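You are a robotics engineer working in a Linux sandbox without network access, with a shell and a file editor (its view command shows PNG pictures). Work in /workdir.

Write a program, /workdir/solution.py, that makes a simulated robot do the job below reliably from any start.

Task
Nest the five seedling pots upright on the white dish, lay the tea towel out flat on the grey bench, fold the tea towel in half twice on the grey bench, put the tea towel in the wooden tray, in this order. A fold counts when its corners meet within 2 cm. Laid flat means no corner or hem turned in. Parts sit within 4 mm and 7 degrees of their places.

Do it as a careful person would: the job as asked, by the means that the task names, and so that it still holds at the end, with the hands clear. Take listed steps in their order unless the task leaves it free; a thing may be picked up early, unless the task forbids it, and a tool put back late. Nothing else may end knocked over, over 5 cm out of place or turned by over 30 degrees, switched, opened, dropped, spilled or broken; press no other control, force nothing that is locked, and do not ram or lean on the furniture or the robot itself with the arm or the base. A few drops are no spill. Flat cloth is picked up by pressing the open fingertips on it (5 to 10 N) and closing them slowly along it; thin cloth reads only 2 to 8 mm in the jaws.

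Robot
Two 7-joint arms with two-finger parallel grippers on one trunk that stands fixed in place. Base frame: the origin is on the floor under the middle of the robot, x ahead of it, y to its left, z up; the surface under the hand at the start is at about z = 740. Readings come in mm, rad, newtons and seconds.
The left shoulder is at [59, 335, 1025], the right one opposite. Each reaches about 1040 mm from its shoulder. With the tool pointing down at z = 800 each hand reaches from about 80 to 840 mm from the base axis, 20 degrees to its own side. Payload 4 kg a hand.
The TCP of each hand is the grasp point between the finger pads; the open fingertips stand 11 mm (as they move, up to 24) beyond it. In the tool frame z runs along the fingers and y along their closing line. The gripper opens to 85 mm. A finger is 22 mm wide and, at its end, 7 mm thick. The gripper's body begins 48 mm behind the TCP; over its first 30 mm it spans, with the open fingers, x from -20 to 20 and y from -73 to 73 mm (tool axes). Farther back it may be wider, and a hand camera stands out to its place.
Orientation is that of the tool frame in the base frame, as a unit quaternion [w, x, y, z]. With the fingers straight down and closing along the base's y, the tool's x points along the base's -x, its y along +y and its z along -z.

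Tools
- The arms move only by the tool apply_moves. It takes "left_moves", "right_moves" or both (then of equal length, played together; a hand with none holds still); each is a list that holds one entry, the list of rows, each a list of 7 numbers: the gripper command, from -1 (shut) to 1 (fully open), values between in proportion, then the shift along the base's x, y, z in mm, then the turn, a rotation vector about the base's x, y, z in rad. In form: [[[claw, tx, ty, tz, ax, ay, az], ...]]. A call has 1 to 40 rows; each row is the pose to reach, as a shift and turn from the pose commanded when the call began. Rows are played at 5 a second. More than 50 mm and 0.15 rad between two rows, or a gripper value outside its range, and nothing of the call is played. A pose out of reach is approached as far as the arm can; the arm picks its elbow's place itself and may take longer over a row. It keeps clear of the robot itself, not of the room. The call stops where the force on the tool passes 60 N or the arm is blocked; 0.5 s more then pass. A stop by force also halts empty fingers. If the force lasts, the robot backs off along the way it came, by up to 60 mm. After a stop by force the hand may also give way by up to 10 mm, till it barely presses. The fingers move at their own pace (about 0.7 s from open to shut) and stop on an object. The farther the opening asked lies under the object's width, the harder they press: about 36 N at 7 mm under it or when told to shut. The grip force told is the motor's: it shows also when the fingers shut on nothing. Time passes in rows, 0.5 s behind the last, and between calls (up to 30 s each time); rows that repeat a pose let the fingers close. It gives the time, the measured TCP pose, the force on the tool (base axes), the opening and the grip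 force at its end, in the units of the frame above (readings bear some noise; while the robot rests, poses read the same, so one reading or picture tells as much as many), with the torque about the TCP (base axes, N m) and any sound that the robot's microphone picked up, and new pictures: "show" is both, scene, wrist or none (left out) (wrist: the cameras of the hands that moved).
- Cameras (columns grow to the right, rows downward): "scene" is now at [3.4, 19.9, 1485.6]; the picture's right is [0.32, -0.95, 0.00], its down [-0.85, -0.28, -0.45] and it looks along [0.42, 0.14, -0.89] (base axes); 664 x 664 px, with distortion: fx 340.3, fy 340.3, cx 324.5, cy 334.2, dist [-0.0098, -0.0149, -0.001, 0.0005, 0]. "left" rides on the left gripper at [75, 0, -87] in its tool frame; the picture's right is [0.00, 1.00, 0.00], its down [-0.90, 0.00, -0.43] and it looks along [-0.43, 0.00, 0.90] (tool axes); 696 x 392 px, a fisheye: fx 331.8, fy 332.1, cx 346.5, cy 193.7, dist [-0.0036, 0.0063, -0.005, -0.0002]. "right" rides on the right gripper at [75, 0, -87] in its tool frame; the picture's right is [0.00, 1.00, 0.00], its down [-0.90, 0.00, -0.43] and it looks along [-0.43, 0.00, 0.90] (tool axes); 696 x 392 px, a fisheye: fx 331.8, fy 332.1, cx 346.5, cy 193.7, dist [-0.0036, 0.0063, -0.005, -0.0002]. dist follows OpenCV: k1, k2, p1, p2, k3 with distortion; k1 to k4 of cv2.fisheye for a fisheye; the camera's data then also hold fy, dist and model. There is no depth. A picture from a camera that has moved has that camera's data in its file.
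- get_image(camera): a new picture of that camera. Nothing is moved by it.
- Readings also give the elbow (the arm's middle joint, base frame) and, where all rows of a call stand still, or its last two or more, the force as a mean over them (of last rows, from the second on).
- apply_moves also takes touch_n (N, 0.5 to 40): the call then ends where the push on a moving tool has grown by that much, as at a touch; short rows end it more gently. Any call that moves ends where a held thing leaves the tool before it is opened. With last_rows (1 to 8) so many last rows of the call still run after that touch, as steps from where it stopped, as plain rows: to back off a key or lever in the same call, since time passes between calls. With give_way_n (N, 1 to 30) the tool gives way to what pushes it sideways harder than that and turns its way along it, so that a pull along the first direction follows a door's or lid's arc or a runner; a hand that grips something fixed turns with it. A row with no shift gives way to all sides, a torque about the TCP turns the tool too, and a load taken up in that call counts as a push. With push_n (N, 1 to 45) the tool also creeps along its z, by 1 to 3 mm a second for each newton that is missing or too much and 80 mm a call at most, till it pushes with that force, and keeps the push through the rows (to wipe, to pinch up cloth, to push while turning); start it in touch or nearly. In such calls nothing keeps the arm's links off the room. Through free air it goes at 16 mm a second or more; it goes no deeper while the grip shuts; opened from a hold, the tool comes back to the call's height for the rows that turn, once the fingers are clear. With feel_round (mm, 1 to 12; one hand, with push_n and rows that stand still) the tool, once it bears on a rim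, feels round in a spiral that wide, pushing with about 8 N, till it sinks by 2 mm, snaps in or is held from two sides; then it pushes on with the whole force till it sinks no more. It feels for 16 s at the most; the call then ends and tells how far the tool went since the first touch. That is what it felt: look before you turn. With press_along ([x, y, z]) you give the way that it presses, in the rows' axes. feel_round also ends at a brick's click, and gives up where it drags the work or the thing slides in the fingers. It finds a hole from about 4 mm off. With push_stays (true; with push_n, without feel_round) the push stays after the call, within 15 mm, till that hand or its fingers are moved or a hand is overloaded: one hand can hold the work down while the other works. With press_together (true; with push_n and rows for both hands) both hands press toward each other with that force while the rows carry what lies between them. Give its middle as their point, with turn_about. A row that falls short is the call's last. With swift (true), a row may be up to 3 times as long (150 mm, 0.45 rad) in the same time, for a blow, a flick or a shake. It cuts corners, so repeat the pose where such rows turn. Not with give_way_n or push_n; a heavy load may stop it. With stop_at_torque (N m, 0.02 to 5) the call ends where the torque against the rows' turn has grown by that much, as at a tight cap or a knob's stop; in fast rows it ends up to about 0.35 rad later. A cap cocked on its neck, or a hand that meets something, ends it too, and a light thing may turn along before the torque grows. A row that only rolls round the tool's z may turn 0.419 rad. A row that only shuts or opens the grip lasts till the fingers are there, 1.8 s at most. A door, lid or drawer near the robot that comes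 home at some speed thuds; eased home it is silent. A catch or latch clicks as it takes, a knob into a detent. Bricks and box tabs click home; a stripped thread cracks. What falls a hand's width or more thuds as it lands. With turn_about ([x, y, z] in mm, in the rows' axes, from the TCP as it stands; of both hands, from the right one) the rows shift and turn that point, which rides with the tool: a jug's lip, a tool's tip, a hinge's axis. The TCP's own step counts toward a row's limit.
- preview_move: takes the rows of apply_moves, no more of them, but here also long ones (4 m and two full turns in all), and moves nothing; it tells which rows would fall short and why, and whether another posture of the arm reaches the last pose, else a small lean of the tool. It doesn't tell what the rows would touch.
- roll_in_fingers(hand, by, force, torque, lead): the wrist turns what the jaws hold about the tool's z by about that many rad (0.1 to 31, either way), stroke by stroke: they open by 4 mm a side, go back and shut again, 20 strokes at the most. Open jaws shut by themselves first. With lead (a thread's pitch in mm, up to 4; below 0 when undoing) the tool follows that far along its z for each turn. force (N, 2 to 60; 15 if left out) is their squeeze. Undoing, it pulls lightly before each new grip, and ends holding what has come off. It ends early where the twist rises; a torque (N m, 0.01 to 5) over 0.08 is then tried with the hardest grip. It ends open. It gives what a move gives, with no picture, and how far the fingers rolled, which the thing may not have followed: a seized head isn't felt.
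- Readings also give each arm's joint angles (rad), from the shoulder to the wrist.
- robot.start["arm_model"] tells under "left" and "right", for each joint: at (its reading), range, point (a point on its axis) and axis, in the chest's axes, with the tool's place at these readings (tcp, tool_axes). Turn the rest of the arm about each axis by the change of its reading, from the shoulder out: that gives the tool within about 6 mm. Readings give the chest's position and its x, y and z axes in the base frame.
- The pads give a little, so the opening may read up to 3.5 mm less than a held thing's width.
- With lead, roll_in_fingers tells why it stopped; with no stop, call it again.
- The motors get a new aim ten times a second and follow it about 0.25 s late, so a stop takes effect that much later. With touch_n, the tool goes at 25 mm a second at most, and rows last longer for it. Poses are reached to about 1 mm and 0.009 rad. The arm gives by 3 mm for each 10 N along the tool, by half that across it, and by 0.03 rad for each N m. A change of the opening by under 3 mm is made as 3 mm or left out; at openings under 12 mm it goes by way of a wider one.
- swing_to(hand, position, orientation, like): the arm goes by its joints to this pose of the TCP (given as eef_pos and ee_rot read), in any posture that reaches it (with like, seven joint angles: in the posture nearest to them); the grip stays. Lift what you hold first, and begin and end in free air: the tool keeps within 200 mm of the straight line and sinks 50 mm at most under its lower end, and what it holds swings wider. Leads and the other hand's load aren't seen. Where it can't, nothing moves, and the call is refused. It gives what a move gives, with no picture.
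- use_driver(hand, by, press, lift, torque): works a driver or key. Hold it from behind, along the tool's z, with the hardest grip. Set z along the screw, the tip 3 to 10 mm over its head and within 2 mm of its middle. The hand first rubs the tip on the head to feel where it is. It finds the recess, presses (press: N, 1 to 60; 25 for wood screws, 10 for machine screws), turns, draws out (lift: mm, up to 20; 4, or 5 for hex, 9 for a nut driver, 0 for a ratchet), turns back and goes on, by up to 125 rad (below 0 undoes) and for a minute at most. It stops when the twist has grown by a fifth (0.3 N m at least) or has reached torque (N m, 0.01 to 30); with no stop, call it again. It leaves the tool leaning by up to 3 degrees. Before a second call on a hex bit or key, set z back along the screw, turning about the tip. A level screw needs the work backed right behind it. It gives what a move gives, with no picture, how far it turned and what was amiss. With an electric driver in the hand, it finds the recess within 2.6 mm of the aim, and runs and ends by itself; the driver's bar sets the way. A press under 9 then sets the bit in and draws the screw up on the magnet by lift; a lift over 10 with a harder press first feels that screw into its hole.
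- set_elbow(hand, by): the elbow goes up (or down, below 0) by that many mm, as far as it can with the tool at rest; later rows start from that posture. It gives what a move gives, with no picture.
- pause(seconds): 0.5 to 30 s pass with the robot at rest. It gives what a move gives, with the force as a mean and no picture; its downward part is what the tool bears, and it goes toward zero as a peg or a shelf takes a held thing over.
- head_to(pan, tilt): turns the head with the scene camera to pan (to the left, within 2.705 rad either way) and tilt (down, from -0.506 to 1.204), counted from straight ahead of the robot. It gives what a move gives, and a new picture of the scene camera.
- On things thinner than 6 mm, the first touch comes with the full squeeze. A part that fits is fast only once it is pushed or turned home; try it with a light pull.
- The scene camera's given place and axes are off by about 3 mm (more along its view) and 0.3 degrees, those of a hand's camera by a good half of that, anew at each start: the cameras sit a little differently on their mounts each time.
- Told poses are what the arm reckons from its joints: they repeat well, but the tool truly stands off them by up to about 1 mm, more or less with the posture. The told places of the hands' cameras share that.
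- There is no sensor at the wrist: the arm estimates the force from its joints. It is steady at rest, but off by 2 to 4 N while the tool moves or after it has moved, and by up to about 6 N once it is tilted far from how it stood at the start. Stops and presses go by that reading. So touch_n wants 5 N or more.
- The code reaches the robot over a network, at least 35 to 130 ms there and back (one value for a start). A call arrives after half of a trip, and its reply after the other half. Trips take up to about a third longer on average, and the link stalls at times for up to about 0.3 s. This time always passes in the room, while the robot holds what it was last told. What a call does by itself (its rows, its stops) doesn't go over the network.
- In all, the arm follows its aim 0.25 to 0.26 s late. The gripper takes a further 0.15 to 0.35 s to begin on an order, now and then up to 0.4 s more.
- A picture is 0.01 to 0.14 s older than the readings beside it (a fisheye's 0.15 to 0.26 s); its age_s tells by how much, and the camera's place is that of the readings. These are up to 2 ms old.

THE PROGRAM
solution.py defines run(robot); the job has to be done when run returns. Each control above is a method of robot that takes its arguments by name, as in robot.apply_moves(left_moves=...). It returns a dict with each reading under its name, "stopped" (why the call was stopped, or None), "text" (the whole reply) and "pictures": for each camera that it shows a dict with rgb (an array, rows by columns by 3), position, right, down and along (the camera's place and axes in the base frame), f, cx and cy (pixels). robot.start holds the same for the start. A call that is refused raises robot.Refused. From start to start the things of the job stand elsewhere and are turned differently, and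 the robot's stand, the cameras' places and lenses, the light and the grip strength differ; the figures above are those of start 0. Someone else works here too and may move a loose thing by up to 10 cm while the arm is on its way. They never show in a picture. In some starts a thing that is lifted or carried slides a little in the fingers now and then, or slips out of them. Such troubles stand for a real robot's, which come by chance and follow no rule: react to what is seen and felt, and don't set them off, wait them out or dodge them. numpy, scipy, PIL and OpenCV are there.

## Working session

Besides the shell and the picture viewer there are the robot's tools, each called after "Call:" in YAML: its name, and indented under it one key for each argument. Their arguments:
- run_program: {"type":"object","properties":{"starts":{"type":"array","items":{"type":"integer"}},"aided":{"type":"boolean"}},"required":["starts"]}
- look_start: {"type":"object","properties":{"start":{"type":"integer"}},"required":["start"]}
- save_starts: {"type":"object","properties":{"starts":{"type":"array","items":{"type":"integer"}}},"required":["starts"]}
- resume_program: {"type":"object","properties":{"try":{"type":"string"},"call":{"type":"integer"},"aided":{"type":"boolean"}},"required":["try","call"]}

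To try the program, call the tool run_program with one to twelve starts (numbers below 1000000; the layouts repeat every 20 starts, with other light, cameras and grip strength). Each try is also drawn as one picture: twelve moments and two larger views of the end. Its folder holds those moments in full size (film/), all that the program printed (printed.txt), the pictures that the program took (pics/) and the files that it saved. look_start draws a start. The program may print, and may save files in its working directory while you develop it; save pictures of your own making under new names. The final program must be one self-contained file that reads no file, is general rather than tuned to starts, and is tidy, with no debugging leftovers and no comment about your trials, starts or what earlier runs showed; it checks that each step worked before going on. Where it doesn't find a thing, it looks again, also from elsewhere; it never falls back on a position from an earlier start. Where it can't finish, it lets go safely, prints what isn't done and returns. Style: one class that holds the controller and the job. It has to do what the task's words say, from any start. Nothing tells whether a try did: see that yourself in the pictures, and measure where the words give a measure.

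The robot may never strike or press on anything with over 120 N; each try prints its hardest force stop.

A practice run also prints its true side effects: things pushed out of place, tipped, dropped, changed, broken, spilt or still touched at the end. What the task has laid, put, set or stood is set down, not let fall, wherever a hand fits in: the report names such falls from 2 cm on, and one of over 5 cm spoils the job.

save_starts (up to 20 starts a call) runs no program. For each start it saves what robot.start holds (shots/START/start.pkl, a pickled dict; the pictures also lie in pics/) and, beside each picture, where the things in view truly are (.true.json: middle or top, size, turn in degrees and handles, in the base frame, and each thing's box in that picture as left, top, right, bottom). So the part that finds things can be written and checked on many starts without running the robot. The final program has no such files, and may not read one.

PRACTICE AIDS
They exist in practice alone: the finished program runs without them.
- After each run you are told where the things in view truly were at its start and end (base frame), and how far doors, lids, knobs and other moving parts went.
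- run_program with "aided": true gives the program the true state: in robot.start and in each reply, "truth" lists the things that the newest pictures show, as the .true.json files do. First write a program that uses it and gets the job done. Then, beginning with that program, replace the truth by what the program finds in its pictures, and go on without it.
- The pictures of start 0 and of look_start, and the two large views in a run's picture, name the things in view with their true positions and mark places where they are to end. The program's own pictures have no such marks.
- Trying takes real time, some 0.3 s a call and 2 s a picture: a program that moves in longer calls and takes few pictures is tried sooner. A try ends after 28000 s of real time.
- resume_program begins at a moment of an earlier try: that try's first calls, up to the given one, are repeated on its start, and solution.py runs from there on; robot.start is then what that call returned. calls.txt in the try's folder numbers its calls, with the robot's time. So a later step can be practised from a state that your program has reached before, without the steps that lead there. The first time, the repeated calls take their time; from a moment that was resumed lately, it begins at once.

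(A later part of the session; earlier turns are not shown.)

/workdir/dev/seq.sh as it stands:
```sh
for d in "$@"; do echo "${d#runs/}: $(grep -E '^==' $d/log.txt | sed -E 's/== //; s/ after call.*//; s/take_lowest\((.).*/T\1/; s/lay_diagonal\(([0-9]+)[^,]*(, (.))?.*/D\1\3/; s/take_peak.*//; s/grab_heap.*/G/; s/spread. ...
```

Call:
run_program:
  starts: [161,165,166,167,168,169,171,174,175,176,178,179]
  aided: true

```text
start 161: the program ran to its end; ended at 995 s after 502 calls; force stops 0; side effects: none; picture: runs/028_start161/film.png
truly, at the start (base frame, mm): white dish middle [506.0, 419.0, 746.0], turned -80.0 degrees; seedling pot middle [268.0, 535.0, 768.0], turned -103.0 degrees; seedling pot middle [279.0, 438.0, 768.0], turned -97.0 degrees; seedling pot middle [386.0, 573.0, 768.0], turned -80.0 degrees; seedling pot middle [390.0, 477.0, 768.0], turned -77.0 degrees; seedling pot middle [491.0, 543.0, 768.0], turned -118.0 degrees; tea towel middle [448.0, 107.0, 766.0], its own corners [[466.0, 255.0, 741.0], [388.0, 107.0, 743.0], [527.0, 18.0, 741.0], [435.0, 103.0, 816.0]], 20% lying open; grey bench top [580.0, 130.0, 740.0], turned 90.0 degrees; linen tray top [488.0, -188.0, 746.0], turned -71.0 degrees; wooden tray middle [488.0, -188.0, 755.0], turned -71.0 degrees
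truly, at the end (base frame, mm): white dish middle [506.0, 419.0, 746.0], turned -80.0 degrees; seedling pot middle [506.0, 419.0, 844.0], turned -103.0 degrees; seedling pot middle [506.0, 420.0, 826.0], turned -97.0 degrees; seedling pot middle [505.0, 420.0, 808.0], turned -79.0 degrees; seedling pot middle [506.0, 420.0, 790.0], turned -78.0 degrees; seedling pot middle [507.0, 420.0, 772.0], turned -119.0 degrees; tea towel middle [484.0, -183.0, 751.0], its own corners [[561.0, -57.0, 751.0], [569.0, -70.0, 754.0], [571.0, -67.0, 747.0], [563.0, -71.0, 749.0]], 26% lying open; grey bench top [580.0, 130.0, 740.0], turned 90.0 degrees; linen tray top [488.0, -188.0, 746.0], turned -71.0 degrees
Starting the towel again: the corners of the second fold do not meet
Starting the towel again: the towel slipped out
Starting the towel again: the towel slipped out
Starting the towel again: the towel slipped out

start 165: the program ran to its end; ended at 1056 s after 580 calls; force stops 0; side effects: none; picture: runs/028_start165/film.png
truly, at the start (base frame, mm): white dish middle [511.0, 482.0, 746.0], turned -87.0 degrees; seedling pot middle [256.0, 610.0, 768.0], turned -114.0 degrees; seedling pot middle [295.0, 487.0, 768.0], turned -73.0 degrees; seedling pot middle [370.0, 604.0, 768.0], turned -112.0 degrees; seedling pot middle [393.0, 500.0, 768.0], turned -87.0 degrees; seedling pot middle [485.0, 598.0, 768.0], turned -94.0 degrees; tea towel middle [448.0, 157.0, 766.0], its own corners [[466.0, 305.0, 741.0], [388.0, 157.0, 743.0], [527.0, 68.0, 741.0], [435.0, 153.0, 816.0]], 20% lying open; grey bench top [580.0, 180.0, 740.0], turned 90.0 degrees; linen tray top [456.0, -225.0, 746.0], turned -89.0 degrees; wooden tray middle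 [456.0, -225.0, 755.0], turned -89.0 degrees
truly, at the end (base frame, mm): white dish middle [511.0, 482.0, 746.0], turned -87.0 degrees; seedling pot middle [511.0, 481.0, 844.0], turned -113.0 degrees; seedling pot middle [511.0, 482.0, 826.0], turned -73.0 degrees; seedling pot middle [511.0, 481.0, 808.0], turned -107.0 degrees; seedling pot middle [512.0, 481.0, 772.0], turned -87.0 degrees; seedling pot middle [511.0, 481.0, 790.0], turned -94.0 degrees; tea towel middle [504.0, 166.0, 764.0], its own corners [[512.0, 187.0, 744.0], [395.0, 164.0, 750.0], [538.0, 255.0, 741.0], [573.0, 154.0, 741.0]], 15% lying open; grey bench top [580.0, 180.0, 740.0], turned 90.0 degrees; linen tray top [456.0, -225.0, 746.0], turned -89.0 degrees; wooden tray middle [456.0, -225.0, 755.0], turned -89.0 degrees
Starting the towel again: the towel does not lie flat
Starting the towel again: the towel slipped out
Starting the towel again: the towel does not lie flat
Starting the towel again: the towel slipped out
Starting the towel again: the towel does not hang open

start 166: the program ran to its end; ended at 124 s after 67 calls; force stops 0; side effects: none; picture: runs/028_start166/film.png
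truly, at the start (base frame, mm): white dish middle [504.0, 479.0, 746.0], turned -76.0 degrees; seedling pot middle [276.0, 593.0, 768.0], turned -97.0 degrees; seedling pot middle [276.0, 488.0, 768.0], turned -93.0 degrees; seedling pot middle [380.0, 594.0, 768.0], turned -93.0 degrees; seedling pot middle [404.0, 513.0, 768.0], turned -90.0 degrees; seedling pot middle [494.0, 600.0, 768.0], turned -94.0 degrees; tea towel middle [448.0, 157.0, 766.0], its own corners [[466.0, 305.0, 741.0], [388.0, 157.0, 743.0], [527.0, 68.0, 741.0], [435.0, 153.0, 816.0]], 20% lying open; grey bench top [580.0, 180.0, 740.0], turned 90.0 degrees; linen tray top [482.0, -148.0, 746.0], turned -79.0 degrees; wooden tray middle [482.0, -148.0, 755.0], turned -79.0 degrees
truly, at the end (base frame, mm): white dish middle [504.0, 479.0, 746.0], turned -76.0 degrees; seedling pot middle [276.0, 593.0, 768.0], turned -97.0 degrees; seedling pot middle [262.0, 493.0, 768.0], turned -90.0 degrees; seedling pot middle [380.0, 594.0, 768.0], turned -93.0 degrees; seedling pot middle [507.0, 475.0, 772.0], turned -87.0 degrees; seedling pot middle [311.0, 464.0, 768.0], turned 161.0 degrees; tea towel middle [448.0, 157.0, 766.0], its own corners [[466.0, 305.0, 741.0], [388.0, 157.0, 743.0], [527.0, 68.0, 741.0], [435.0, 153.0, 816.0]], 20% lying open; grey bench top [580.0, 180.0, 740.0], turned 90.0 degrees; linen tray top [482.0, -148.0, 746.0], turned -79.0 degrees
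Trying a pot again: the pot slipped out
Trying a pot again: a pose is out of reach
Trying a pot again: a pose is out of reach
Trying a pot again: a pose is out of reach
Trying a pot again: a pose is out of reach
Trying a pot again: a pose is out of reach
Trying a pot again: a pose is out of reach
Trying a pot again: a pose is out of reach
Trying a pot again: a pose is out of reach
Trying a pot again: a pose is out of reach
Trying a pot again: a pose is out of reach
Trying a pot again: a pose is out of reach
Trying a pot again: a pose is out of reach
Trying a pot again: a pose is out of reach
Trying a pot again: a pose is out of reach
Trying a pot again: a pose is out of reach
Trying a pot again: a pose is out of reach
Trying a pot again: a pose is out of reach
Trying a pot again: a pose is out of reach
Not done: nesting the pots; laying out, folding and stowing the towel; the last check of the pots (not all pots could be nested)

start 167: the program ran to its end; ended at 312 s after 172 calls; force stops 0; side effects: none; picture: runs/028_start167/film.png
truly, at the start (base frame, mm): white dish middle [509.0, 482.0, 746.0], turned -85.0 degrees; seedling pot middle [257.0, 577.0, 768.0], turned -90.0 degrees; seedling pot middle [290.0, 500.0, 768.0], turned -90.0 degrees; seedling pot middle [374.0, 605.0, 768.0], turned -96.0 degrees; seedling pot middle [413.0, 481.0, 768.0], turned -95.0 degrees; seedling pot middle [491.0, 579.0, 768.0], turned -89.0 degrees; tea towel middle [448.0, 157.0, 766.0], its own corners [[466.0, 305.0, 741.0], [388.0, 157.0, 743.0], [527.0, 68.0, 741.0], [435.0, 153.0, 816.0]], 20% lying open; grey bench top [580.0, 180.0, 740.0], turned 90.0 degrees; linen tray top [382.0, -178.0, 746.0], turned -98.0 degrees; wooden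 tray middle [382.0, -178.0, 755.0], turned -98.0 degrees
truly, at the end (base frame, mm): white dish middle [509.0, 482.0, 746.0], turned -85.0 degrees; seedling pot middle [510.0, 482.0, 826.0], turned -91.0 degrees; seedling pot middle [266.0, 440.0, 764.0], turned -42.0 degrees; seedling pot middle [511.0, 483.0, 808.0], turned -95.0 degrees; seedling pot middle [509.0, 482.0, 772.0], turned -94.0 degrees; seedling pot middle [510.0, 482.0, 790.0], turned -89.0 degrees; tea towel middle [448.0, 157.0, 766.0], its own corners [[466.0, 305.0, 741.0], [388.0, 157.0, 743.0], [527.0, 68.0, 741.0], [435.0, 153.0, 816.0]], 20% lying open; grey bench top [580.0, 180.0, 740.0], turned 90.0 degrees; linen tray top [382.0, -178.0, 746.0], turned -98.0 degrees
Trying a pot again: the pot slipped out
Trying a pot again: a pose is out of reach
Trying a pot again: a pose is out of reach
Trying a pot again: a pose is out of reach
Trying a pot again: a pose is out of reach
Trying a pot again: a pose is out of reach
Trying a pot again: a pose is out of reach
Trying a pot again: a pose is out of reach
Trying a pot again: a pose is out of reach
Trying a pot again: a pose is out of reach
Trying a pot again: a pose is out of reach
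Trying a pot again: a pose is out of reach
Trying a pot again: a pose is out of reach
Trying a pot again: a pose is out of reach
Not done: nesting the pots; laying out, folding and stowing the towel; the last check of the pots (not all pots could be nested)

start 168: the program ran to its end; ended at 1005 s after 488 calls; force stops 0; side effects: none; picture: runs/028_start168/film.png
truly, at the start (base frame, mm): white dish middle [498.0, 548.0, 746.0], turned -69.0 degrees; seedling pot middle [263.0, 690.0, 768.0], turned -88.0 degrees; seedling pot middle [290.0, 597.0, 768.0], turned -92.0 degrees; seedling pot middle [373.0, 691.0, 768.0], turned -118.0 degrees; seedling pot middle [388.0, 593.0, 768.0], turned -86.0 degrees; seedling pot middle [487.0, 679.0, 768.0], turned -88.0 degrees; tea towel middle [448.0, 257.0, 766.0], its own corners [[466.0, 405.0, 741.0], [388.0, 256.0, 743.0], [527.0, 167.0, 741.0], [435.0, 252.0, 816.0]], 20% lying open; grey bench top [580.0, 280.0, 740.0], turned 90.0 degrees; linen tray top [422.0, -31.0, 746.0], turned -75.0 degrees; wooden tray middle [422.0, -31.0, 755.0], turned -75.0 degrees
truly, at the end (base frame, mm): white dish middle [498.0, 548.0, 746.0], turned -69.0 degrees; seedling pot middle [499.0, 548.0, 844.0], turned -88.0 degrees; seedling pot middle [498.0, 548.0, 826.0], turned -92.0 degrees; seedling pot middle [499.0, 548.0, 808.0], turned -118.0 degrees; seedling pot middle [499.0, 548.0, 772.0], turned -86.0 degrees; seedling pot middle [499.0, 548.0, 790.0], turned -88.0 degrees; tea towel middle [544.0, -51.0, 771.0], its own corners [[425.0, 4.0, 747.0], [578.0, -38.0, 754.0], [557.0, -49.0, 811.0], [584.0, 39.0, 741.0]], 20% lying open; grey bench top [580.0, 280.0, 740.0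], turned 90.0 degrees; linen tray top [422.0, -32.0, 746.0], turned -75.0 degrees
Starting the towel again: done
Starting the towel again: the towel slipped out
Starting the towel again: the corners do not meet in the tray
Starting the towel again: the towel slipped out

start 169: the program ran to its end; ended at 241 s after 148 calls; force stops 0; side effects: none; picture: runs/028_start169/film.png
truly, at the start (base frame, mm): white dish middle [508.0, 472.0, 746.0], turned -96.0 degrees; seedling pot middle [272.0, 582.0, 768.0], turned -109.0 degrees; seedling pot middle [290.0, 500.0, 768.0], turned -90.0 degrees; seedling pot middle [376.0, 601.0, 768.0], turned -86.0 degrees; seedling pot middle [377.0, 475.0, 768.0], turned -80.0 degrees; seedling pot middle [480.0, 599.0, 768.0], turned -95.0 degrees; tea towel middle [448.0, 157.0, 766.0], its own corners [[466.0, 305.0, 741.0], [388.0, 157.0, 743.0], [527.0, 68.0, 741.0], [435.0, 153.0, 816.0]], 20% lying open; grey bench top [580.0, 180.0, 740.0], turned 90.0 degrees; linen tray top [414.0, -227.0, 746.0], turned -103.0 degrees; wooden tray middle [414.0, -227.0, 755.0], turned -103.0 degrees
truly, at the end (base frame, mm): white dish middle [508.0, 472.0, 746.0], turned -96.0 degrees; seedling pot middle [508.0, 472.0, 826.0], turned -106.0 degrees; seedling pot middle [189.0, 396.0, 768.0], turned 0.0 degrees; seedling pot middle [508.0, 473.0, 808.0], turned -86.0 degrees; seedling pot middle [509.0, 472.0, 790.0], turned -80.0 degrees; seedling pot middle [509.0, 472.0, 772.0], turned -95.0 degrees; tea towel middle [448.0, 157.0, 766.0], its own corners [[466.0, 305.0, 741.0], [388.0, 157.0, 743.0], [527.0, 68.0, 741.0], [435.0, 153.0, 816.0]], 20% lying open; grey bench top [580.0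, 180.0, 740.0], turned 90.0 degrees; linen tray top [414.0, -227.0, 746.0], turned -103.0 degrees; wooden tray middle [414.0, -227.0, 755.0], turned -103.0 degrees
Trying a pot again: the pot slipped out
Trying a pot again: the pot was not upright
Trying a pot again: the pot was not upright
Trying a pot again: the pot was not upright
Trying a pot again: the pot was not upright
Trying a pot again: the pot was not upright
Trying a pot again: the pot was not upright
Trying a pot again: a pose is out of reach
Trying a pot again: the pot was not upright
Trying a pot again: the pot was not upright
Trying a pot again: the pot was not upright
Trying a pot again: the pot was not upright
Not done: nesting the pots; laying out, folding and stowing the towel; the last check of the pots (not all pots could be nested)

start 171: the program ran to its end; ended at 1353 s after 719 calls; force stops 0; side effects: none; picture: runs/028_start171/film.png
truly, at the start (base frame, mm): white dish middle [511.0, 464.0, 746.0], turned -113.0 degrees; seedling pot middle [295.0, 610.0, 768.0], turned -65.0 degrees; seedling pot middle [288.0, 516.0, 768.0], turned -103.0 degrees; seedling pot middle [414.0, 623.0, 768.0], turned -96.0 degrees; seedling pot middle [381.0, 491.0, 768.0], turned -104.0 degrees; seedling pot middle [490.0, 595.0, 768.0], turned -90.0 degrees; tea towel middle [448.0, 157.0, 766.0], its own corners [[466.0, 305.0, 741.0], [388.0, 156.0, 743.0], [527.0, 67.0, 741.0], [435.0, 152.0, 816.0]], 20% lying open; grey bench top [580.0, 180.0, 740.0], turned 90.0 degrees; linen tray top [454.0, -158.0, 746.0], turned -114.0 degrees; wooden tray middle [454.0, -158.0, 755.0], turned -114.0 degrees
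truly, at the end (base frame, mm): white dish middle [511.0, 464.0, 746.0], turned -113.0 degrees; seedling pot middle [512.0, 464.0, 844.0], turned -64.0 degrees; seedling pot middle [512.0, 464.0, 826.0], turned -103.0 degrees; seedling pot middle [512.0, 464.0, 808.0], turned -96.0 degrees; seedling pot middle [512.0, 464.0, 790.0], turned -104.0 degrees; seedling pot middle [511.0, 464.0, 772.0], turned -90.0 degrees; tea towel middle [537.0, 92.0, 745.0], its own corners [[676.0, 137.0, 748.0], [668.0, 137.0, 746.0], [667.0, 159.0, 741.0], [674.0, 136.0, 742.0]], 27% lying open; grey bench top [580.0, 180.0, 740.0], turned 90.0 degrees; linen tray top [451.0, -163.0, 746.0], turned -113.0 degrees
Starting the towel again: done
Starting the towel again: the corners of the second fold do not meet
Starting the towel again: the towel slipped out
Starting the towel again: the corners of the second fold do not meet

start 174: the program ran to its end; ended at 1111 s after 622 calls; force stops 0; side effects: none; picture: runs/028_start174/film.png
truly, at the start (base frame, mm): white dish middle [504.0, 430.0, 746.0], turned -94.0 degrees; seedling pot middle [267.0, 541.0, 768.0], turned -120.0 degrees; seedling pot middle [291.0, 450.0, 768.0], turned -83.0 degrees; seedling pot middle [394.0, 567.0, 768.0], turned -93.0 degrees; seedling pot middle [405.0, 480.0, 768.0], turned -63.0 degrees; seedling pot middle [490.0, 545.0, 768.0], turned -90.0 degrees; tea towel middle [448.0, 107.0, 766.0], its own corners [[466.0, 255.0, 741.0], [388.0, 107.0, 743.0], [527.0, 18.0, 741.0], [435.0, 103.0, 816.0]], 20% lying open; grey bench top [580.0, 130.0, 740.0], turned 90.0 degrees; linen tray top [415.0, -196.0, 746.0], turned -116.0 degrees; wooden tray middle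 [415.0, -196.0, 755.0], turned -116.0 degrees
truly, at the end (base frame, mm): white dish middle [504.0, 430.0, 746.0], turned -94.0 degrees; seedling pot middle [662.0, 483.0, 767.0], turned -82.0 degrees; seedling pot middle [619.0, 471.0, 767.0], turned -70.0 degrees; seedling pot middle [589.0, 459.0, 768.0], turned -68.0 degrees; seedling pot middle [548.0, 443.0, 772.0], turned -69.0 degrees; seedling pot middle [571.0, 452.0, 769.0], turned -68.0 degrees; tea towel middle [452.0, 187.0, 742.0], its own corners [[700.0, 350.0, 743.0], [301.0, 327.0, 742.0], [196.0, 25.0, 743.0], [691.0, 8.0, 741.0]], 94% lying open; grey bench top [580.0, 130.0, 740.0], turned 90.0 degrees; linen tray top [415.0, -196.0, 746.0], turned -116.0 degrees
Starting the towel again: the towel does not lie flat
Starting the towel again: the towel does not lie flat
Starting the towel again: the towel does not lie flat
Starting the towel again: the towel does not lie flat
Starting the towel again: the towel does not lie flat
Starting the towel again: the towel does not lie flat
Trying a pot again: the stack does not show
Trying a pot again: the stack does not show
Trying a pot again: the stack does not show
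Trying a pot again: the stack does not show
Trying a pot again: the stack does not show
Trying a pot again: the stack does not show
Trying a pot again: the stack does not show
Trying a pot again: the stack does not show
Trying a pot again: the stack does not show
Trying a pot again: the stack does not show
Trying a pot again: the stack does not show
Trying a pot again: the stack does not show
Trying a pot again: the stack does not show
Trying a pot again: the stack does not show
Trying a pot again: the stack does not show
Trying a pot again: the stack does not show
Trying a pot again: the stack does not show
Trying a pot again: the stack does not show
Trying a pot again: the stack does not show
Trying a pot again: the stack does not show
Not done: the last check of the pots (not all pots could be nested)
other exception occurred:

Traceback (most recent call last):
  File "solution.py", line 1437, in run
    job.work()
    ~~~~~~~~^^
  File "solution.py", line 1210, in work
    self.let_go()
    ~~~~~~~~~~~^^
  File "solution.py", line 1324, in let_go
    raise KeyError("enough")
KeyError: 'enough'

start 175: the program ran to its end; ended at 1016 s after 574 calls; force stops 0; side effects: none; picture: runs/028_start175/film.png
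truly, at the start (base frame, mm): white dish middle [509.0, 488.0, 746.0], turned -78.0 degrees; seedling pot middle [255.0, 600.0, 768.0], turned -74.0 degrees; seedling pot middle [279.0, 487.0, 768.0], turned -97.0 degrees; seedling pot middle [369.0, 623.0, 768.0], turned -97.0 degrees; seedling pot middle [392.0, 496.0, 768.0], turned -85.0 degrees; seedling pot middle [481.0, 583.0, 768.0], turned -94.0 degrees; tea towel middle [448.0, 157.0, 766.0], its own corners [[466.0, 305.0, 741.0], [388.0, 157.0, 743.0], [527.0, 68.0, 741.0], [435.0, 153.0, 816.0]], 20% lying open; grey bench top [580.0, 180.0, 740.0], turned 90.0 degrees; linen tray top [487.0, -132.0, 746.0], turned -91.0 degrees; wooden tray middle [487.0, -132.0, 755.0], turned -91.0 degrees
truly, at the end (base frame, mm): white dish middle [509.0, 488.0, 746.0], turned -78.0 degrees; seedling pot middle [509.0, 488.0, 844.0], turned -74.0 degrees; seedling pot middle [508.0, 488.0, 826.0], turned -97.0 degrees; seedling pot middle [509.0, 488.0, 808.0], turned -100.0 degrees; seedling pot middle [510.0, 488.0, 790.0], turned -82.0 degrees; seedling pot middle [509.0, 487.0, 772.0], turned -94.0 degrees; tea towel middle [445.0, 257.0, 741.0], its own corners [[660.0, 49.0, 741.0], [175.0, 133.0, 750.0], [228.0, 466.0, 741.0], [663.0, 361.0, 744.0]], 99% lying open; grey bench top [580.0, 180.0, 740.0], turned 90.0 degrees; linen tray top [487.0, -132.0, 746.0], turned -91.0 degrees
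Starting the towel again: no corner of the towel sticks out
Starting the towel again: the towel slipped out
Starting the towel again: the towel does not lie flat

start 176: the program ran to its end; ended at 858 s after 435 calls; force stops 0; side effects: none; picture: runs/028_start176/film.png
truly, at the start (base frame, mm): white dish middle [509.0, 449.0, 746.0], turned -51.0 degrees; seedling pot middle [289.0, 593.0, 768.0], turned -80.0 degrees; seedling pot middle [292.0, 488.0, 768.0], turned -95.0 degrees; seedling pot middle [384.0, 603.0, 768.0], turned -100.0 degrees; seedling pot middle [380.0, 471.0, 768.0], turned -125.0 degrees; seedling pot middle [489.0, 587.0, 768.0], turned -102.0 degrees; tea towel middle [448.0, 157.0, 766.0], its own corners [[466.0, 305.0, 741.0], [388.0, 156.0, 743.0], [527.0, 67.0, 741.0], [435.0, 152.0, 816.0]], 20% lying open; grey bench top [580.0, 180.0, 740.0], turned 90.0 degrees; linen tray top [480.0, -169.0, 746.0], turned -113.0 degrees; wooden tray middle [480.0, -169.0, 755.0], turned -113.0 degrees
truly, at the end (base frame, mm): white dish middle [509.0, 449.0, 746.0], turned -51.0 degrees; seedling pot middle [510.0, 450.0, 844.0], turned -80.0 degrees; seedling pot middle [509.0, 450.0, 826.0], turned -95.0 degrees; seedling pot middle [510.0, 450.0, 808.0], turned -100.0 degrees; seedling pot middle [511.0, 449.0, 772.0], turned -125.0 degrees; seedling pot middle [510.0, 450.0, 790.0], turned -101.0 degrees; tea towel middle [478.0, -170.0, 752.0], its own corners [[620.0, -131.0, 747.0], [613.0, -145.0, 753.0], [615.0, -131.0, 759.0], [610.0, -139.0, 765.0]], 25% lying open; grey bench top [580.0, 180.0, 740.0], turned 90.0 degrees; linen tray top [480.0, -169.0, 746.0], turned -112.0 degrees
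Starting the towel again: a pose is out of reach

start 178: the program ran to its end; ended at 1194 s after 632 calls; force stops 0; side effects: none; picture: runs/028_start178/film.png
truly, at the start (base frame, mm): white dish middle [505.0, 456.0, 746.0], turned -94.0 degrees; seedling pot middle [282.0, 580.0, 768.0], turned -86.0 degrees; seedling pot middle [294.0, 488.0, 768.0], turned -84.0 degrees; seedling pot middle [391.0, 615.0, 768.0], turned -105.0 degrees; seedling pot middle [376.0, 469.0, 768.0], turned -95.0 degrees; seedling pot middle [479.0, 599.0, 768.0], turned -91.0 degrees; tea towel middle [448.0, 157.0, 766.0], its own corners [[466.0, 305.0, 741.0], [388.0, 156.0, 743.0], [527.0, 67.0, 741.0], [435.0, 152.0, 816.0]], 20% lying open; grey bench top [580.0, 180.0, 740.0], turned 90.0 degrees; linen tray top [430.0, -182.0, 746.0], turned -85.0 degrees; wooden tray middle [430.0, -182.0, 755.0], turned -85.0 degrees
truly, at the end (base frame, mm): white dish middle [505.0, 456.0, 746.0], turned -94.0 degrees; seedling pot middle [506.0, 456.0, 844.0], turned -86.0 degrees; seedling pot middle [506.0, 456.0, 826.0], turned -85.0 degrees; seedling pot middle [506.0, 456.0, 808.0], turned -105.0 degrees; seedling pot middle [506.0, 456.0, 772.0], turned -95.0 degrees; seedling pot middle [506.0, 456.0, 790.0], turned -90.0 degrees; tea towel middle [426.0, -194.0, 752.0], its own corners [[512.0, -90.0, 755.0], [529.0, -120.0, 759.0], [512.0, -66.0, 756.0], [522.0, -86.0, 755.0]], 26% lying open; grey bench top [580.0, 180.0, 740.0], turned 90.0 degrees; linen tray top [429.0, -186.0, 746.0], turned -84.0 degrees
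Starting the towel again: the towel does not lie flat
Starting the towel again: a corner of the towel does not show
Starting the towel again: the towel does not lie flat
Starting the towel again: the towel slipped out
Starting the towel again: the towel's top layer is out of shape

start 179: the program ran to its end; ended at 1107 s after 564 calls; force stops 0; side effects: none; picture: runs/028_start179/film.png
truly, at the start (base frame, mm): white dish middle [506.0, 475.0, 746.0], turned -85.0 degrees; seedling pot middle [276.0, 634.0, 768.0], turned -127.0 degrees; seedling pot middle [279.0, 493.0, 768.0], turned -100.0 degrees; seedling pot middle [389.0, 590.0, 768.0], turned -86.0 degrees; seedling pot middle [414.0, 478.0, 768.0], turned -83.0 degrees; seedling pot middle [480.0, 592.0, 768.0], turned -93.0 degrees; tea towel middle [448.0, 157.0, 766.0], its own corners [[466.0, 305.0, 741.0], [388.0, 156.0, 743.0], [527.0, 67.0, 741.0], [435.0, 152.0, 816.0]], 20% lying open; grey bench top [580.0, 180.0, 740.0], turned 90.0 degrees; linen tray top [420.0, -229.0, 746.0], turned -116.0 degrees; wooden tray middle [420.0, -229.0, 755.0], turned -116.0 degrees
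truly, at the end (base frame, mm): white dish middle [506.0, 476.0, 746.0], turned -85.0 degrees; seedling pot middle [507.0, 475.0, 844.0], turned -126.0 degrees; seedling pot middle [507.0, 475.0, 826.0], turned -100.0 degrees; seedling pot middle [507.0, 475.0, 808.0], turned -86.0 degrees; seedling pot middle [507.0, 475.0, 772.0], turned -82.0 degrees; seedling pot middle [507.0, 475.0, 790.0], turned -93.0 degrees; tea towel middle [506.0, 215.0, 745.0], its own corners [[364.0, 6.0, 743.0], [727.0, 121.0, 741.0], [610.0, 336.0, 741.0], [342.0, 334.0, 743.0]], 75% lying open; grey bench top [580.0, 180.0, 740.0], turned 90.0 degrees; linen tray top [420.0, -229.0, 746.0], turned -116.0 degrees; wooden tray middle [420.0, -229.0, 755.0], turned -116.0 degrees
Starting the towel again: the towel's top layer is out of shape
Starting the towel again: no corner of the towel sticks out
Starting the towel again: a corner of the towel does not show
```

```bash
cd /workdir && for n in 166 167 169; do echo "--- $n"; grep -n -B14 -A16 -m1 "left the tool\|gap 5[0-3]\.[0-9]* gf.*set_pot" runs/028_start$n/log.txt | cut -c1-190; done
```

```text
--- 166
--- 167
--- 169
```

```bash
cd /workdir && sh dev/seq.sh runs/028_start1{61,65,68,71,74,75,76,78,79}; grep -H "^GRAB\|^FLAT\|^RES\|^SHUT\|^SUCC\|^FORCED" runs/028_*/log.txt | sed 's/runs.028_start//; s/.log.txt//' | cut -c1-200
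```

```text
028_start161: N G Tl Tr Tl D561l Tl D580r S F1 F2 [ the corners of the second fold do not meet t=465] grab_corner [ the towel slipped out t=498] G [ the towel slipped out t=538] G Tl [ the towel slipped out t=582] G Tl Tr D560l Tl D567r S F1 F2 ST N 
028_start165: N G Tl Tr D578l Tl D590r S [ the towel does not lie flat t=334] grab_corner G Tl [ the towel slipped out t=381] G Tl Tr Tl Tr D565l Tl D571r S [ the towel does not lie flat t=680] grab_corner Tl [ the towel slipped out t=790] G Tl Tr D569l Tr D539l Tl [ the towel does not hang open t=1032] N 
028_start168: N G Tl Tr D635l Tl D569r S F1 F2 ST [ done t=462] grab_corner G [ the towel slipped out t=520] G Tl Tr D563l Tl D561r S F1 F2 ST square_up(((507.1+57.8j, <-162.5, True, True), 43 [ the corners do not meet in the tray t=922] grab_corner G Tl [ the towel slipped out t=989] N 
028_start171: N G Tl Tr D578l Tl D535r S F1 F2 ST square_up(((587.7-136.7j, <157.5, False, True), 4 [ done t=551] grab_corner G Tl Tr Tl D576l Tl D558r S F1 F2 [ the corners of the second fold do not meet t=958] grab_corner [ the towel slipped out t=991] G Tl Tr D581l Tl D583r S F1 F2 [ the corners of the second fold do not meet t=1338] N 
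028_start174: N G Tl Tr D559l Tl D557r S [ the towel does not lie flat t=345] grab_corner Tl D564r S [ the towel does not lie flat t=476] grab_corner Tl D574r S [ the towel does not lie flat t=623] grab_corner Tl D535r S [ the towel does not lie flat t=748] grab_corner Tl D514r S [ the towel does not lie flat t=878] grab_corner Tl D529r S [ the towel does not lie flat t=1004] N [ not all pots could be nested t=1103] 
028_start175: N G Tl Tr Tl Tr D551l Tl D554r Tl D540r Tl D580r [ no corner of the towel sticks out t=492] G Tl Tr D571l Tl D552r S [ the towel slipped out t=692] G Tl Tr D562l Tr D548l Tl D563r S [ the towel does not lie flat t=1000] N 
028_start176: N G Tl Tr Tl D571l Tl D572r S F1 F2 ST [ a pose is out of reach t=486] G Tl Tr D570l Tl D510r S F1 F2 ST N 
028_start178: N G Tl Tr D586l Tl D538r S [ the towel does not lie flat t=341] grab_corner Tl D529r S [ a corner of the towel does not show t=469] G Tl Tr D557l Tl D562r S [ the towel does not lie flat t=706] grab_corner [ the towel slipped out t=735] G Tl Tr D575l Tr D580l Tl D571r S F1 F2 ST [ the towel's top layer is out of shape t=1180] N 
028_start179: N G Tl Tr D555l Tr D565l Tl D555r S F1 F2 [ the towel's top layer is out of shape t=486] G Tl Tr D571l Tl D513r Tl D523r Tl D514r [ no corner of the towel sticks out t=780] G Tl Tr Tl Tr D567l Tl D572r S [ a corner of the towel does not show t=1090] N 
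161:FLAT1 seen -5.50 true -3.68 (695.0+349.0j, 195.0+14.0j, 691.0+4.0j, 199.0+357.0j) [741 741 743 741]
161:RES1 False (<0.0, 2.0-1.0j) top (535.0+22.0j, 535.0+368.0j) pass
161:SHUT2 12.5 3.9
161:RES2 spread 98.8 (-56.0+45.0j, -8.0-17.0j, 15.0-24.0j) z [746 743 741 741] B fringe 9.0+0.5j w 175.0 out True no T err 0.3+1.9j T 101.3+116.2j
161:GRAB True folded True 492.1+205.1j true off 1.92
161:FLAT1 seen -3.61 true -5.97 (692.0+349.0j, 197.0+8.0j, 692.0+2.0j, 196.0+352.0j) [741 747 741 741]
161:RES1 True (8.0-5.0j, 2.0-3.0j) top (534.0+19.0j, 535.0+367.0j) pass
161:SHUT2 4.4 3.9
161:RES2 spread 16.6 (-0.0+9.0j, -12.0+12.0j, -2.0+9.0j) z [746 745 742 741] W fringe 0.0+7.0j w 162.0 out True MEET T err 0.0-1.1j T 124.7+79.4j
161:RES3 spread 15.3 (-3.0+15.0j, -6.0+1.0j, 3.0+2.0j) z [754 751 749 747] W fringe 0.0+12.0j w 156.0 out True MEET T err 1.4-0.6j T 124.6+73.7j
161:SUCCESS 987.7
165:FLAT1 seen the towel does not lie flat true 1.14 (693.0+337.0j, 207.0-10.0j, 697.0-8.0j, 200.0+321.0j) [741 750 741 741]
165:GRAB False folded False 696.8+335.1j true off 4.23
165:FLAT1 seen the towel does not lie flat true 28.3 (694.0+334.0j, 197.0-8.0j, 675.0+7.0j, 200.0+331.0j) [748 741 741 747]
165:GRAB True folded False 697.6+335.7j true off 4.01
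168:FLAT1 seen -1.55 true -3.07 (695.0+485.0j, 195.0+146.0j, 693.0+139.0j, 199.0+492.0j) [745 741 741 742]
168:RES1 False (2.0+2.0j, 2.0+1.0j) top (537.0+137.0j, 537.0+484.0j) pass
168:SHUT2 4.0 5.2
168:RES2 spread 21.2 (-3.0-2.0j, -18.0+5.0j, -21.0+1.0j) z [751 744 743 741] B fringe <89.9 w 165.0 out True MEET T err 3.6-0.7j T 119.1+93.3j
168:FORCED
168:RES3 spread 28.2 (-3.0-0.0j, -24.0+15.0j, -22.0+14.0j) z [756 749 748 747] B fringe 0.0+9.0j w 153.0 out True MEET T err 3.4-1.6j T 122.5+77.7j
168:SUCCESS 461.7
168:GRAB False folded True 505.3+77.7j true off 1.81
168:FLAT1 seen -2.69 true -0.32 (693.0+481.0j, 194.0+141.0j, 688.0+135.0j, 197.0+487.0j) [745 743 745 741]
168:RES1 True (2.0+3.0j, 1.0+2.0j) top (535.0+130.0j, 536.0+477.0j) pass
168:SHUT2 4.5 5.2
168:RES2 spread 14.8 (-2.0+7.0j, 2.0+6.0j, 3.0-7.0j) z [753 747 747 742] W fringe 0.0+8.0j w 171.0 out True MEET T err <179.1 T 116.3+89.2j
168:RES3 spread 22.0 (-6.0+21.0j, 2.0+19.0j, 9.0+14.0j) z [762 754 753 750] W fringe 0.0+21.0j w 152.0 out True no T err 0.4-2.0j T 119.3+59.0j
168:RES3 spread 18.0 (-4.0+17.0j, 3.0+17.0j, 10.0+15.0j) z [766 753 752 749] W fringe 0.0+18.0j w 148.0 out True no T err -0.6-3.7j T 117.2+49.2j
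168:GRAB False folded True 496.6+88.8j true off 3.78
171:FLAT1 seen 3.81 true -1.39 (696.0+388.0j, 201.0+44.0j, 695.0+44.0j, 199.0+389.0j) [741 741 741 741]
171:RES1 False (-1.0+5.0j, <180.0) top (533.0+62.0j, 532.0+405.0j) pass
171:SHUT2 7.2 6.1
171:RES2 spread 21.2 (-3.0+3.0j, -3.0+16.0j, -5.0-5.0j) z [750 748 741 741] B fringe 0.0+12.0j w 166.0 out True MEET T err 1.7-1.4j T 127.0+77.9j
171:RES3 spread 20.6 (<-180.0, -6.0+17.0j, -3.0-3.0j) z [756 754 747 747] B fringe 0.0+13.0j w 162.0 out True MEET T err <-21.9 T 124.9+74.6j
171:RES3 spread 13.2 (<-180.0, -6.0+11.0j, -2.0-2.0j) z [762 760 747 747] B fringe 2.0+10.0j w 165.0 out True MEET T err 0.8-2.0j T 122.9+73.0j
171:SUCCESS 550.7
171:GRAB False folded True 596.0-112.9j true off 2.13
171:FLAT1 seen -4.60 true -8.50 (695.0+384.0j, 201.0+45.0j, 695.0+39.0j, 199.0+390.0j) [741 748 743 741]
171:RES1 False (0.0-6.0j, 4.0-7.0j) top (534.0+56.0j, 535.0+402.0j) pass
171:SHUT2 6.5 4.0
171:RES2 spread 36.7 (-14.0+27.0j, -1.0+1.0j, 2.0-6.0j) z [747 741 745 741] B fringe 1.0+22.0j w 167.0 out True no T err 2.2-1.7j T 119.0+92.2j
171:GRAB True folded True 675.4+137.2j true off 1.37
171:FLAT1 seen 2.97 true -1.07 (694.0+384.0j, 199.0+38.0j, 695.0+38.0j, 198.0+383.0j) [743 743 741 741]
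171:RES1 False (4.0+2.0j, 3.0+3.0j) top (533.0+56.0j, 535.0+404.0j) pass
171:SHUT2 14.1 3.6
171:RES2 spread 24.0 (-8.0-2.0j, -14.0+19.0j, -2.0-1.0j) z [748 746 741 742] B fringe 0.0+16.0j w 168.0 out True no T err 1.4-0.4j T 117.6+93.5j
174:FLAT1 seen the towel does not lie flat true -53.7 (661.0+318.0j, 195.0+18.0j, 692.0+8.0j, 200.0+365.0j) [742 746 741 741]
174:GRAB True folded False 657.9+351.0j true off 33.2
174:FLAT1 seen the towel does not lie flat true 74.1 (699.0+355.0j, 234.0+18.0j, 693.0+10.0j, 318.0+341.0j) [745 754 741 743]
174:GRAB True folded False 694.8+355.3j true off 4.22
174:FLAT1 seen the towel does not lie flat true -53.4 (663.0+317.0j, 196.0+20.0j, 690.0+5.0j, 200.0+363.0j) [743 748 741 741]
174:GRAB True folded False 658.2+352.9j true off 36.2
174:FLAT1 seen the towel does not lie flat true 97.4 (700.0+350.0j, 196.0+23.0j, 692.0+7.0j, 301.0+324.0j) [747 741 741 742]
174:GRAB True folded False 697.1+351.4j true off 3.26
174:FLAT1 seen the towel does not lie flat true -48.4 (662.0+324.0j, 196.0+19.0j, 691.0+8.0j, 200.0+362.0j) [741 746 741 742]
174:GRAB True folded False 656.2+353.4j true off 29.9
174:FLAT1 seen the towel does not lie flat true 95.9 (700.0+350.0j, 196.0+25.0j, 691.0+8.0j, 301.0+327.0j) [743 743 741 742]
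175:FLAT1 seen the towel does not lie flat true -61.8 (663.0+361.0j, 175.0+133.0j, 660.0+49.0j, 228.0+466.0j) [744 750 741 741]
176:FLAT1 seen -3.29 true -12.8 (691.0+376.0j, 197.0+39.0j, 694.0+29.0j, 197.0+384.0j) [741 749 741 741]
176:RES1 True (2.0-6.0j, 2.0-6.0j) top (537.0+51.0j, 535.0+398.0j) pass
176:SHUT2 3.6 4.8
176:RES2 spread 27.2 (6.0+8.0j, -5.0+10.0j, 10.0-13.0j) z [746 743 741 748] W fringe 0.0+11.0j w 168.0 out True MEET T err -6.3+6.1j T 123.8+86.8j
176:FLAT1 seen 3.60 true -7.96 (691.0+374.0j, 201.0+31.0j, 697.0+30.0j, 198.0+374.0j) [752 747 741 741]
176:RES1 False (2.0-6.0j, -1.0-4.0j) top (535.0+51.0j, 532.0+398.0j) pass
176:SHUT2 4.8 4.0
176:RES2 spread 7.21 (4.0+5.0j, -1.0+7.0j, 5.0+2.0j) z [759 749 746 741] B fringe 0.0+5.0j w 163.0 out True MEET T err -3.2+0.2j T 120.9+84.8j
176:RES3 spread 15.7 (1.0+9.0j, 5.0-4.0j, 6.0+11.0j) z [765 759 753 747] B fringe 0.0+7.0j w 156.0 out True MEET T err -3.4+1.0j T 120.1+72.8j
176:SUCCESS 850.3
178:FLAT1 seen the towel does not lie flat true 79.5 (686.0+351.0j, 266.0-73.0j, 675.0+47.0j, 204.0+261.0j) [741 742 741 752]
178:GRAB True folded False 687.2+353.1j true off 2.43
178:FLAT1 seen a corner of the towel does not show true -99.1 (727.0+344.0j, 312.0+64.0j, 728.0+2.0j, 234.0+342.0j) [744 750 743 745]
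178:FLAT1 seen the towel does not lie flat true -4.38 (692.0+345.0j, 195.0+7.0j, 691.0+1.0j, 197.0+351.0j) [741 741 741 746]
178:GRAB True folded False 693.6+346.1j true off 1.92
178:FLAT1 seen -5.19 true -11.8 (690.0+346.0j, 198.0+6.0j, 693.0+0.0j, 195.0+352.0j) [744 745 741 742]
178:RES1 True (-5.0-13.0j, 3.0-16.0j) top (529.0+45.0j, 536.0+391.0j) pass
178:SHUT2 4.3 6.9
178:RES2 spread 28.3 (-9.0+24.0j, 4.0+22.0j, -2.0+28.0j) z [753 750 748 741] W fringe 3.0+25.0j w 154.0 out True no T err -1.3-3.7j T 112.8+81.5j
178:FORCED
178:RES3 spread 56.6 (-14.0+31.0j, -4.0+34.0j, -12.0+55.0j) z [759 755 755 756] W shape
179:FLAT1 seen 2.64 true -8.28 (692.0+362.0j, 200.0+18.0j, 696.0+16.0j, 196.0+363.0j) [744 744 741 741]
179:RES1 True (0.0-5.0j, -1.0-5.0j) top (534.0+54.0j, 533.0+401.0j) pass
179:SHUT2 6.4 6.0
179:RES2 spread 40.5 (5.0+5.0j, 2.0+40.0j, 7.0+32.0j) z [751 747 744 741] W shape
179:FLAT1 seen a corner of the towel does not show true -28.4 (610.0+336.0j, 364.0+6.0j, 727.0+121.0j, 342.0+334.0j) [741 743 741 743]
```

```bash
cd /workdir && for n in 166 167 169; do echo "--- $n"; grep -v "^      \|^    s" runs/028_start$n/log.txt | sed -E 's/ F\[[^]]*\]//' | cut -c1-170 | awk '/take_pot|set_pot|lower_pot|stand_up|TROUBLE|overview|nest_pots|survey_stack/' | head -$([ $n = 166 ] && echo 34 || echo 0); done; grep -n "fit_lying" runs/028_start16[679]/log.txt | head -30
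```

```text
--- 166
== nest_pots() after call 1
24s/22 nest_pots_628 | l 433.6+509.4j z1049.4 gap 85.1 gf 0 J[-0.4,0.2,0.0,1.5,-0.0,1.4,2.0] 
28s/25 take_pot_646 | l 404.1+511.4j z831.6 gap 73.3 gf 0 J[-0.4,0.5,0.2,2.0,-0.1,0.7,1.4] 
29s/27 take_pot_655 | l 402.9+514.4j z803.2 gap 73.3 gf 0 J[-0.4,0.5,0.2,2.0,-0.1,0.6,1.4] 
30s/28 take_pot_656 | l 402.8+513.1j z779.7 gap 73.3 gf 0 J[-0.4,0.6,0.2,2.0,-0.2,0.6,1.4] 
32s/30 take_pot_658 | l 402.7+513.1j z779.7 gap 57.9 gf 19 J[-0.4,0.6,0.2,2.0,-0.2,0.6,1.4] 
33s/32 set_pot_698 | l 465.0+518.7j z849.0 gap 57.9 gf 19 J[-0.3,0.5,0.2,1.8,-0.1,0.9,1.3] 
35s/37 lower_pot_710 | l 503.2+479.3j z848.3 gap 57.9 gf 18 J[-0.2,0.6,0.2,1.7,-0.1,0.9,1.2] 
38s/42 lower_pot_711 | l 504.5+478.7j z783.8 gap 57.9 gf 19 J[-0.2,0.7,0.2,1.8,-0.2,0.7,1.3] STOP stopped in row 14 (left hand): the force on the tool changed by as much 
40s/44 lower_pot_712 | l 504.5+478.7j z783.8 gap 72.3 gf 0 J[-0.2,0.7,0.2,1.8,-0.2,0.7,1.3] 
41s/45 lower_pot_713 | l 503.6+478.1j z828.3 gap 72.3 gf 0 J[-0.2,0.6,0.2,1.7,-0.1,0.8,1.2] 
43s/47 take_pot_646 | l 492.3+598.3j z830.7 gap 75.2 gf 0 J[-0.3,0.7,0.4,1.6,-0.3,0.9,0.8] 
44s/49 take_pot_655 | l 491.8+600.6j z803.4 gap 75.2 gf 0 J[-0.3,0.7,0.4,1.6,-0.3,0.9,0.8] 
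46s/50 take_pot_656 | l 493.5+599.4j z778.8 gap 75.2 gf 0 J[-0.3,0.8,0.4,1.6,-0.3,0.8,0.8] 
47s/51 take_pot_658 | l 493.4+599.6j z779.9 gap 57.9 gf 18 J[-0.3,0.8,0.4,1.6,-0.3,0.8,0.8] 
50s/53 set_pot_698 | l 449.3+479.9j z853.1 gap 52.5 gf 0 J[-0.1,0.5,0.4,1.9,-0.3,0.8,0.6] 
50s/53 set_pot_698 | l 449.3+479.9j z853.1 gap 52.5 gf 0 J[-0.1,0.5,0.4,1.9,-0.3,0.8,0.6] 
54s/56 survey_stack_613 | l 503.2+533.6j z921.6 gap 84.8 gf 0 J[-0.4,0.5,0.1,1.5,-0.1,1.1,2.0] 
56s/59 nest_pots_628 | l 388.3+609.5j z1049.9 gap 84.8 gf 0 J[-0.6,0.3,0.1,1.4,-0.0,1.4,2.3] 
61s/64 take_pot_646 | l 369.7+525.8j z830.6 gap 74.9 gf 0 J[-0.1,0.5,0.6,2.1,-0.4,0.7,-0.1] 
68s/69 stand_up_676 | l 345.9+503.6j z825.9 gap 78.1 gf 0 J[0.4,0.5,1.2,2.5,-1.4,0.4,-1.9] MISS 15 
73s/73 stand_up_677 | l 359.2+513.9j z774.0 gap 78.1 gf 0 J[-1.3,1.2,-1.5,2.5,-1.4,-1.4,-2.0] 
75s/74 stand_up_678 | l 358.9+514.1j z774.5 gap 55.7 gf 18 J[-1.3,1.2,-1.5,2.5,-1.4,-1.4,-2.0] 
83s/79 stand_up_686 | l 443.5+558.2j z912.7 gap 52.5 gf 0 J[-1.1,1.0,-1.7,1.9,-1.8,-1.7,2.5] 
83s/79 stand_up_686 | l 443.5+558.2j z912.7 gap 52.5 gf 0 J[-1.1,1.0,-1.7,1.9,-1.8,-1.7,2.5] 
85s/81 stand_up_686 | l 455.4+563.4j z912.3 gap 52.5 gf 0 J[-1.0,1.3,-1.9,1.9,-1.6,-2.0,3.1] MISS 119 
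86s/81 survey_stack_613 | l 454.3+562.5j z921.7 gap 56.3 gf 0 J[-1.0,1.3,-1.9,1.8,-1.7,-2.1,3.1] MISS 57 
88s/82 survey_stack_613 | l 453.8+562.0j z922.3 gap 85.1 gf 0 J[-1.0,1.3,-1.9,1.8,-1.7,-2.1,3.1] MISS 57 
89s/83 survey_stack_613 | l 453.8+560.7j z922.3 gap 85.1 gf 0 J[-1.0,1.3,-1.9,1.8,-1.7,-2.1,3.1] MISS 57 
90s/84 survey_stack_613 | l 453.2+560.1j z922.1 gap 85.1 gf 0 J[-1.0,1.3,-1.9,1.8,-1.7,-2.0,3.1] MISS 57 
91s/85 survey_stack_613 | l 453.1+559.5j z922.1 gap 85.1 gf 0 J[-1.0,1.3,-1.9,1.8,-1.7,-2.0,3.1] MISS 57 
92s/85 survey_stack_613 | l 452.5+558.2j z922.0 gap 85.1 gf 0 J[-1.0,1.3,-1.9,1.9,-1.7,-2.0,3.1] MISS 57 
93s/86 survey_stack_613 | l 452.7+557.1j z921.9 gap 85.1 gf 0 J[-1.0,1.3,-1.9,1.9,-1.7,-2.0,3.1] MISS 56 
94s/88 survey_stack_613 | l 452.2+555.9j z921.9 gap 85.1 gf 0 J[-1.0,1.3,-1.9,1.9,-1.7,-2.0,3.1] MISS 56 
--- 167
--- 169
runs/028_start166/log.txt:37:      fit_lying_pot -> (357.2+512.9j, 3.85, 1.00)
runs/028_start167/log.txt:59:      fit_lying_pot -> (259.2+423.9j, 4.31, 0.98)
runs/028_start167/log.txt:67:      fit_lying_pot -> (258.8+423.9j, 4.30, 0.98)
runs/028_start167/log.txt:75:      fit_lying_pot -> (259.5+423.4j, 4.36, 0.98)
runs/028_start167/log.txt:83:      fit_lying_pot -> (259.6+423.3j, 4.37, 0.98)
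runs/028_start167/log.txt:106:      fit_lying_pot -> (259.8+423.9j, 4.36, 0.98)
runs/028_start167/log.txt:114:      fit_lying_pot -> (258.8+423.5j, 4.32, 0.98)
runs/028_start167/log.txt:122:      fit_lying_pot -> (258.6+424.3j, 4.32, 0.98)
runs/028_start167/log.txt:130:      fit_lying_pot -> (259.2+423.8j, 4.35, 0.98)
runs/028_start167/log.txt:138:      fit_lying_pot -> (259.7+423.9j, 4.35, 0.98)
runs/028_start167/log.txt:154:      fit_lying_pot -> (258.7+423.2j, 4.32, 0.98)
runs/028_start167/log.txt:162:      fit_lying_pot -> (259.0+424.1j, 4.33, 0.98)
runs/028_start167/log.txt:170:      fit_lying_pot -> (259.8+424.1j, 4.33, 0.98)
runs/028_start167/log.txt:178:      fit_lying_pot -> (259.2+423.7j, 4.36, 0.98)
runs/028_start169/log.txt:70:      fit_lying_pot -> (193.8+396.3j, 0.10, 0.91)
runs/028_start169/log.txt:77:      fit_lying_pot -> (195.2+394.9j, 6.35, 0.92)
runs/028_start169/log.txt:96:      fit_lying_pot -> (198.9+396.7j, 0.09, 0.90)
runs/028_start169/log.txt:103:      fit_lying_pot -> (198.6+394.8j, 0.00, 0.91)
runs/028_start169/log.txt:110:      fit_lying_pot -> (198.8+396.6j, 0.12, 0.92)
runs/028_start169/log.txt:117:      fit_lying_pot -> (198.6+398.1j, 0.22, 0.92)
runs/028_start169/log.txt:131:      fit_lying_pot -> (198.9+397.0j, 0.12, 0.90)
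runs/028_start169/log.txt:138:      fit_lying_pot -> (198.6+396.7j, 0.04, 0.91)
runs/028_start169/log.txt:145:      fit_lying_pot -> (198.4+395.5j, -0.06, 0.92)
runs/028_start169/log.txt:152:      fit_lying_pot -> (199.3+397.5j, 0.09, 0.91)
```

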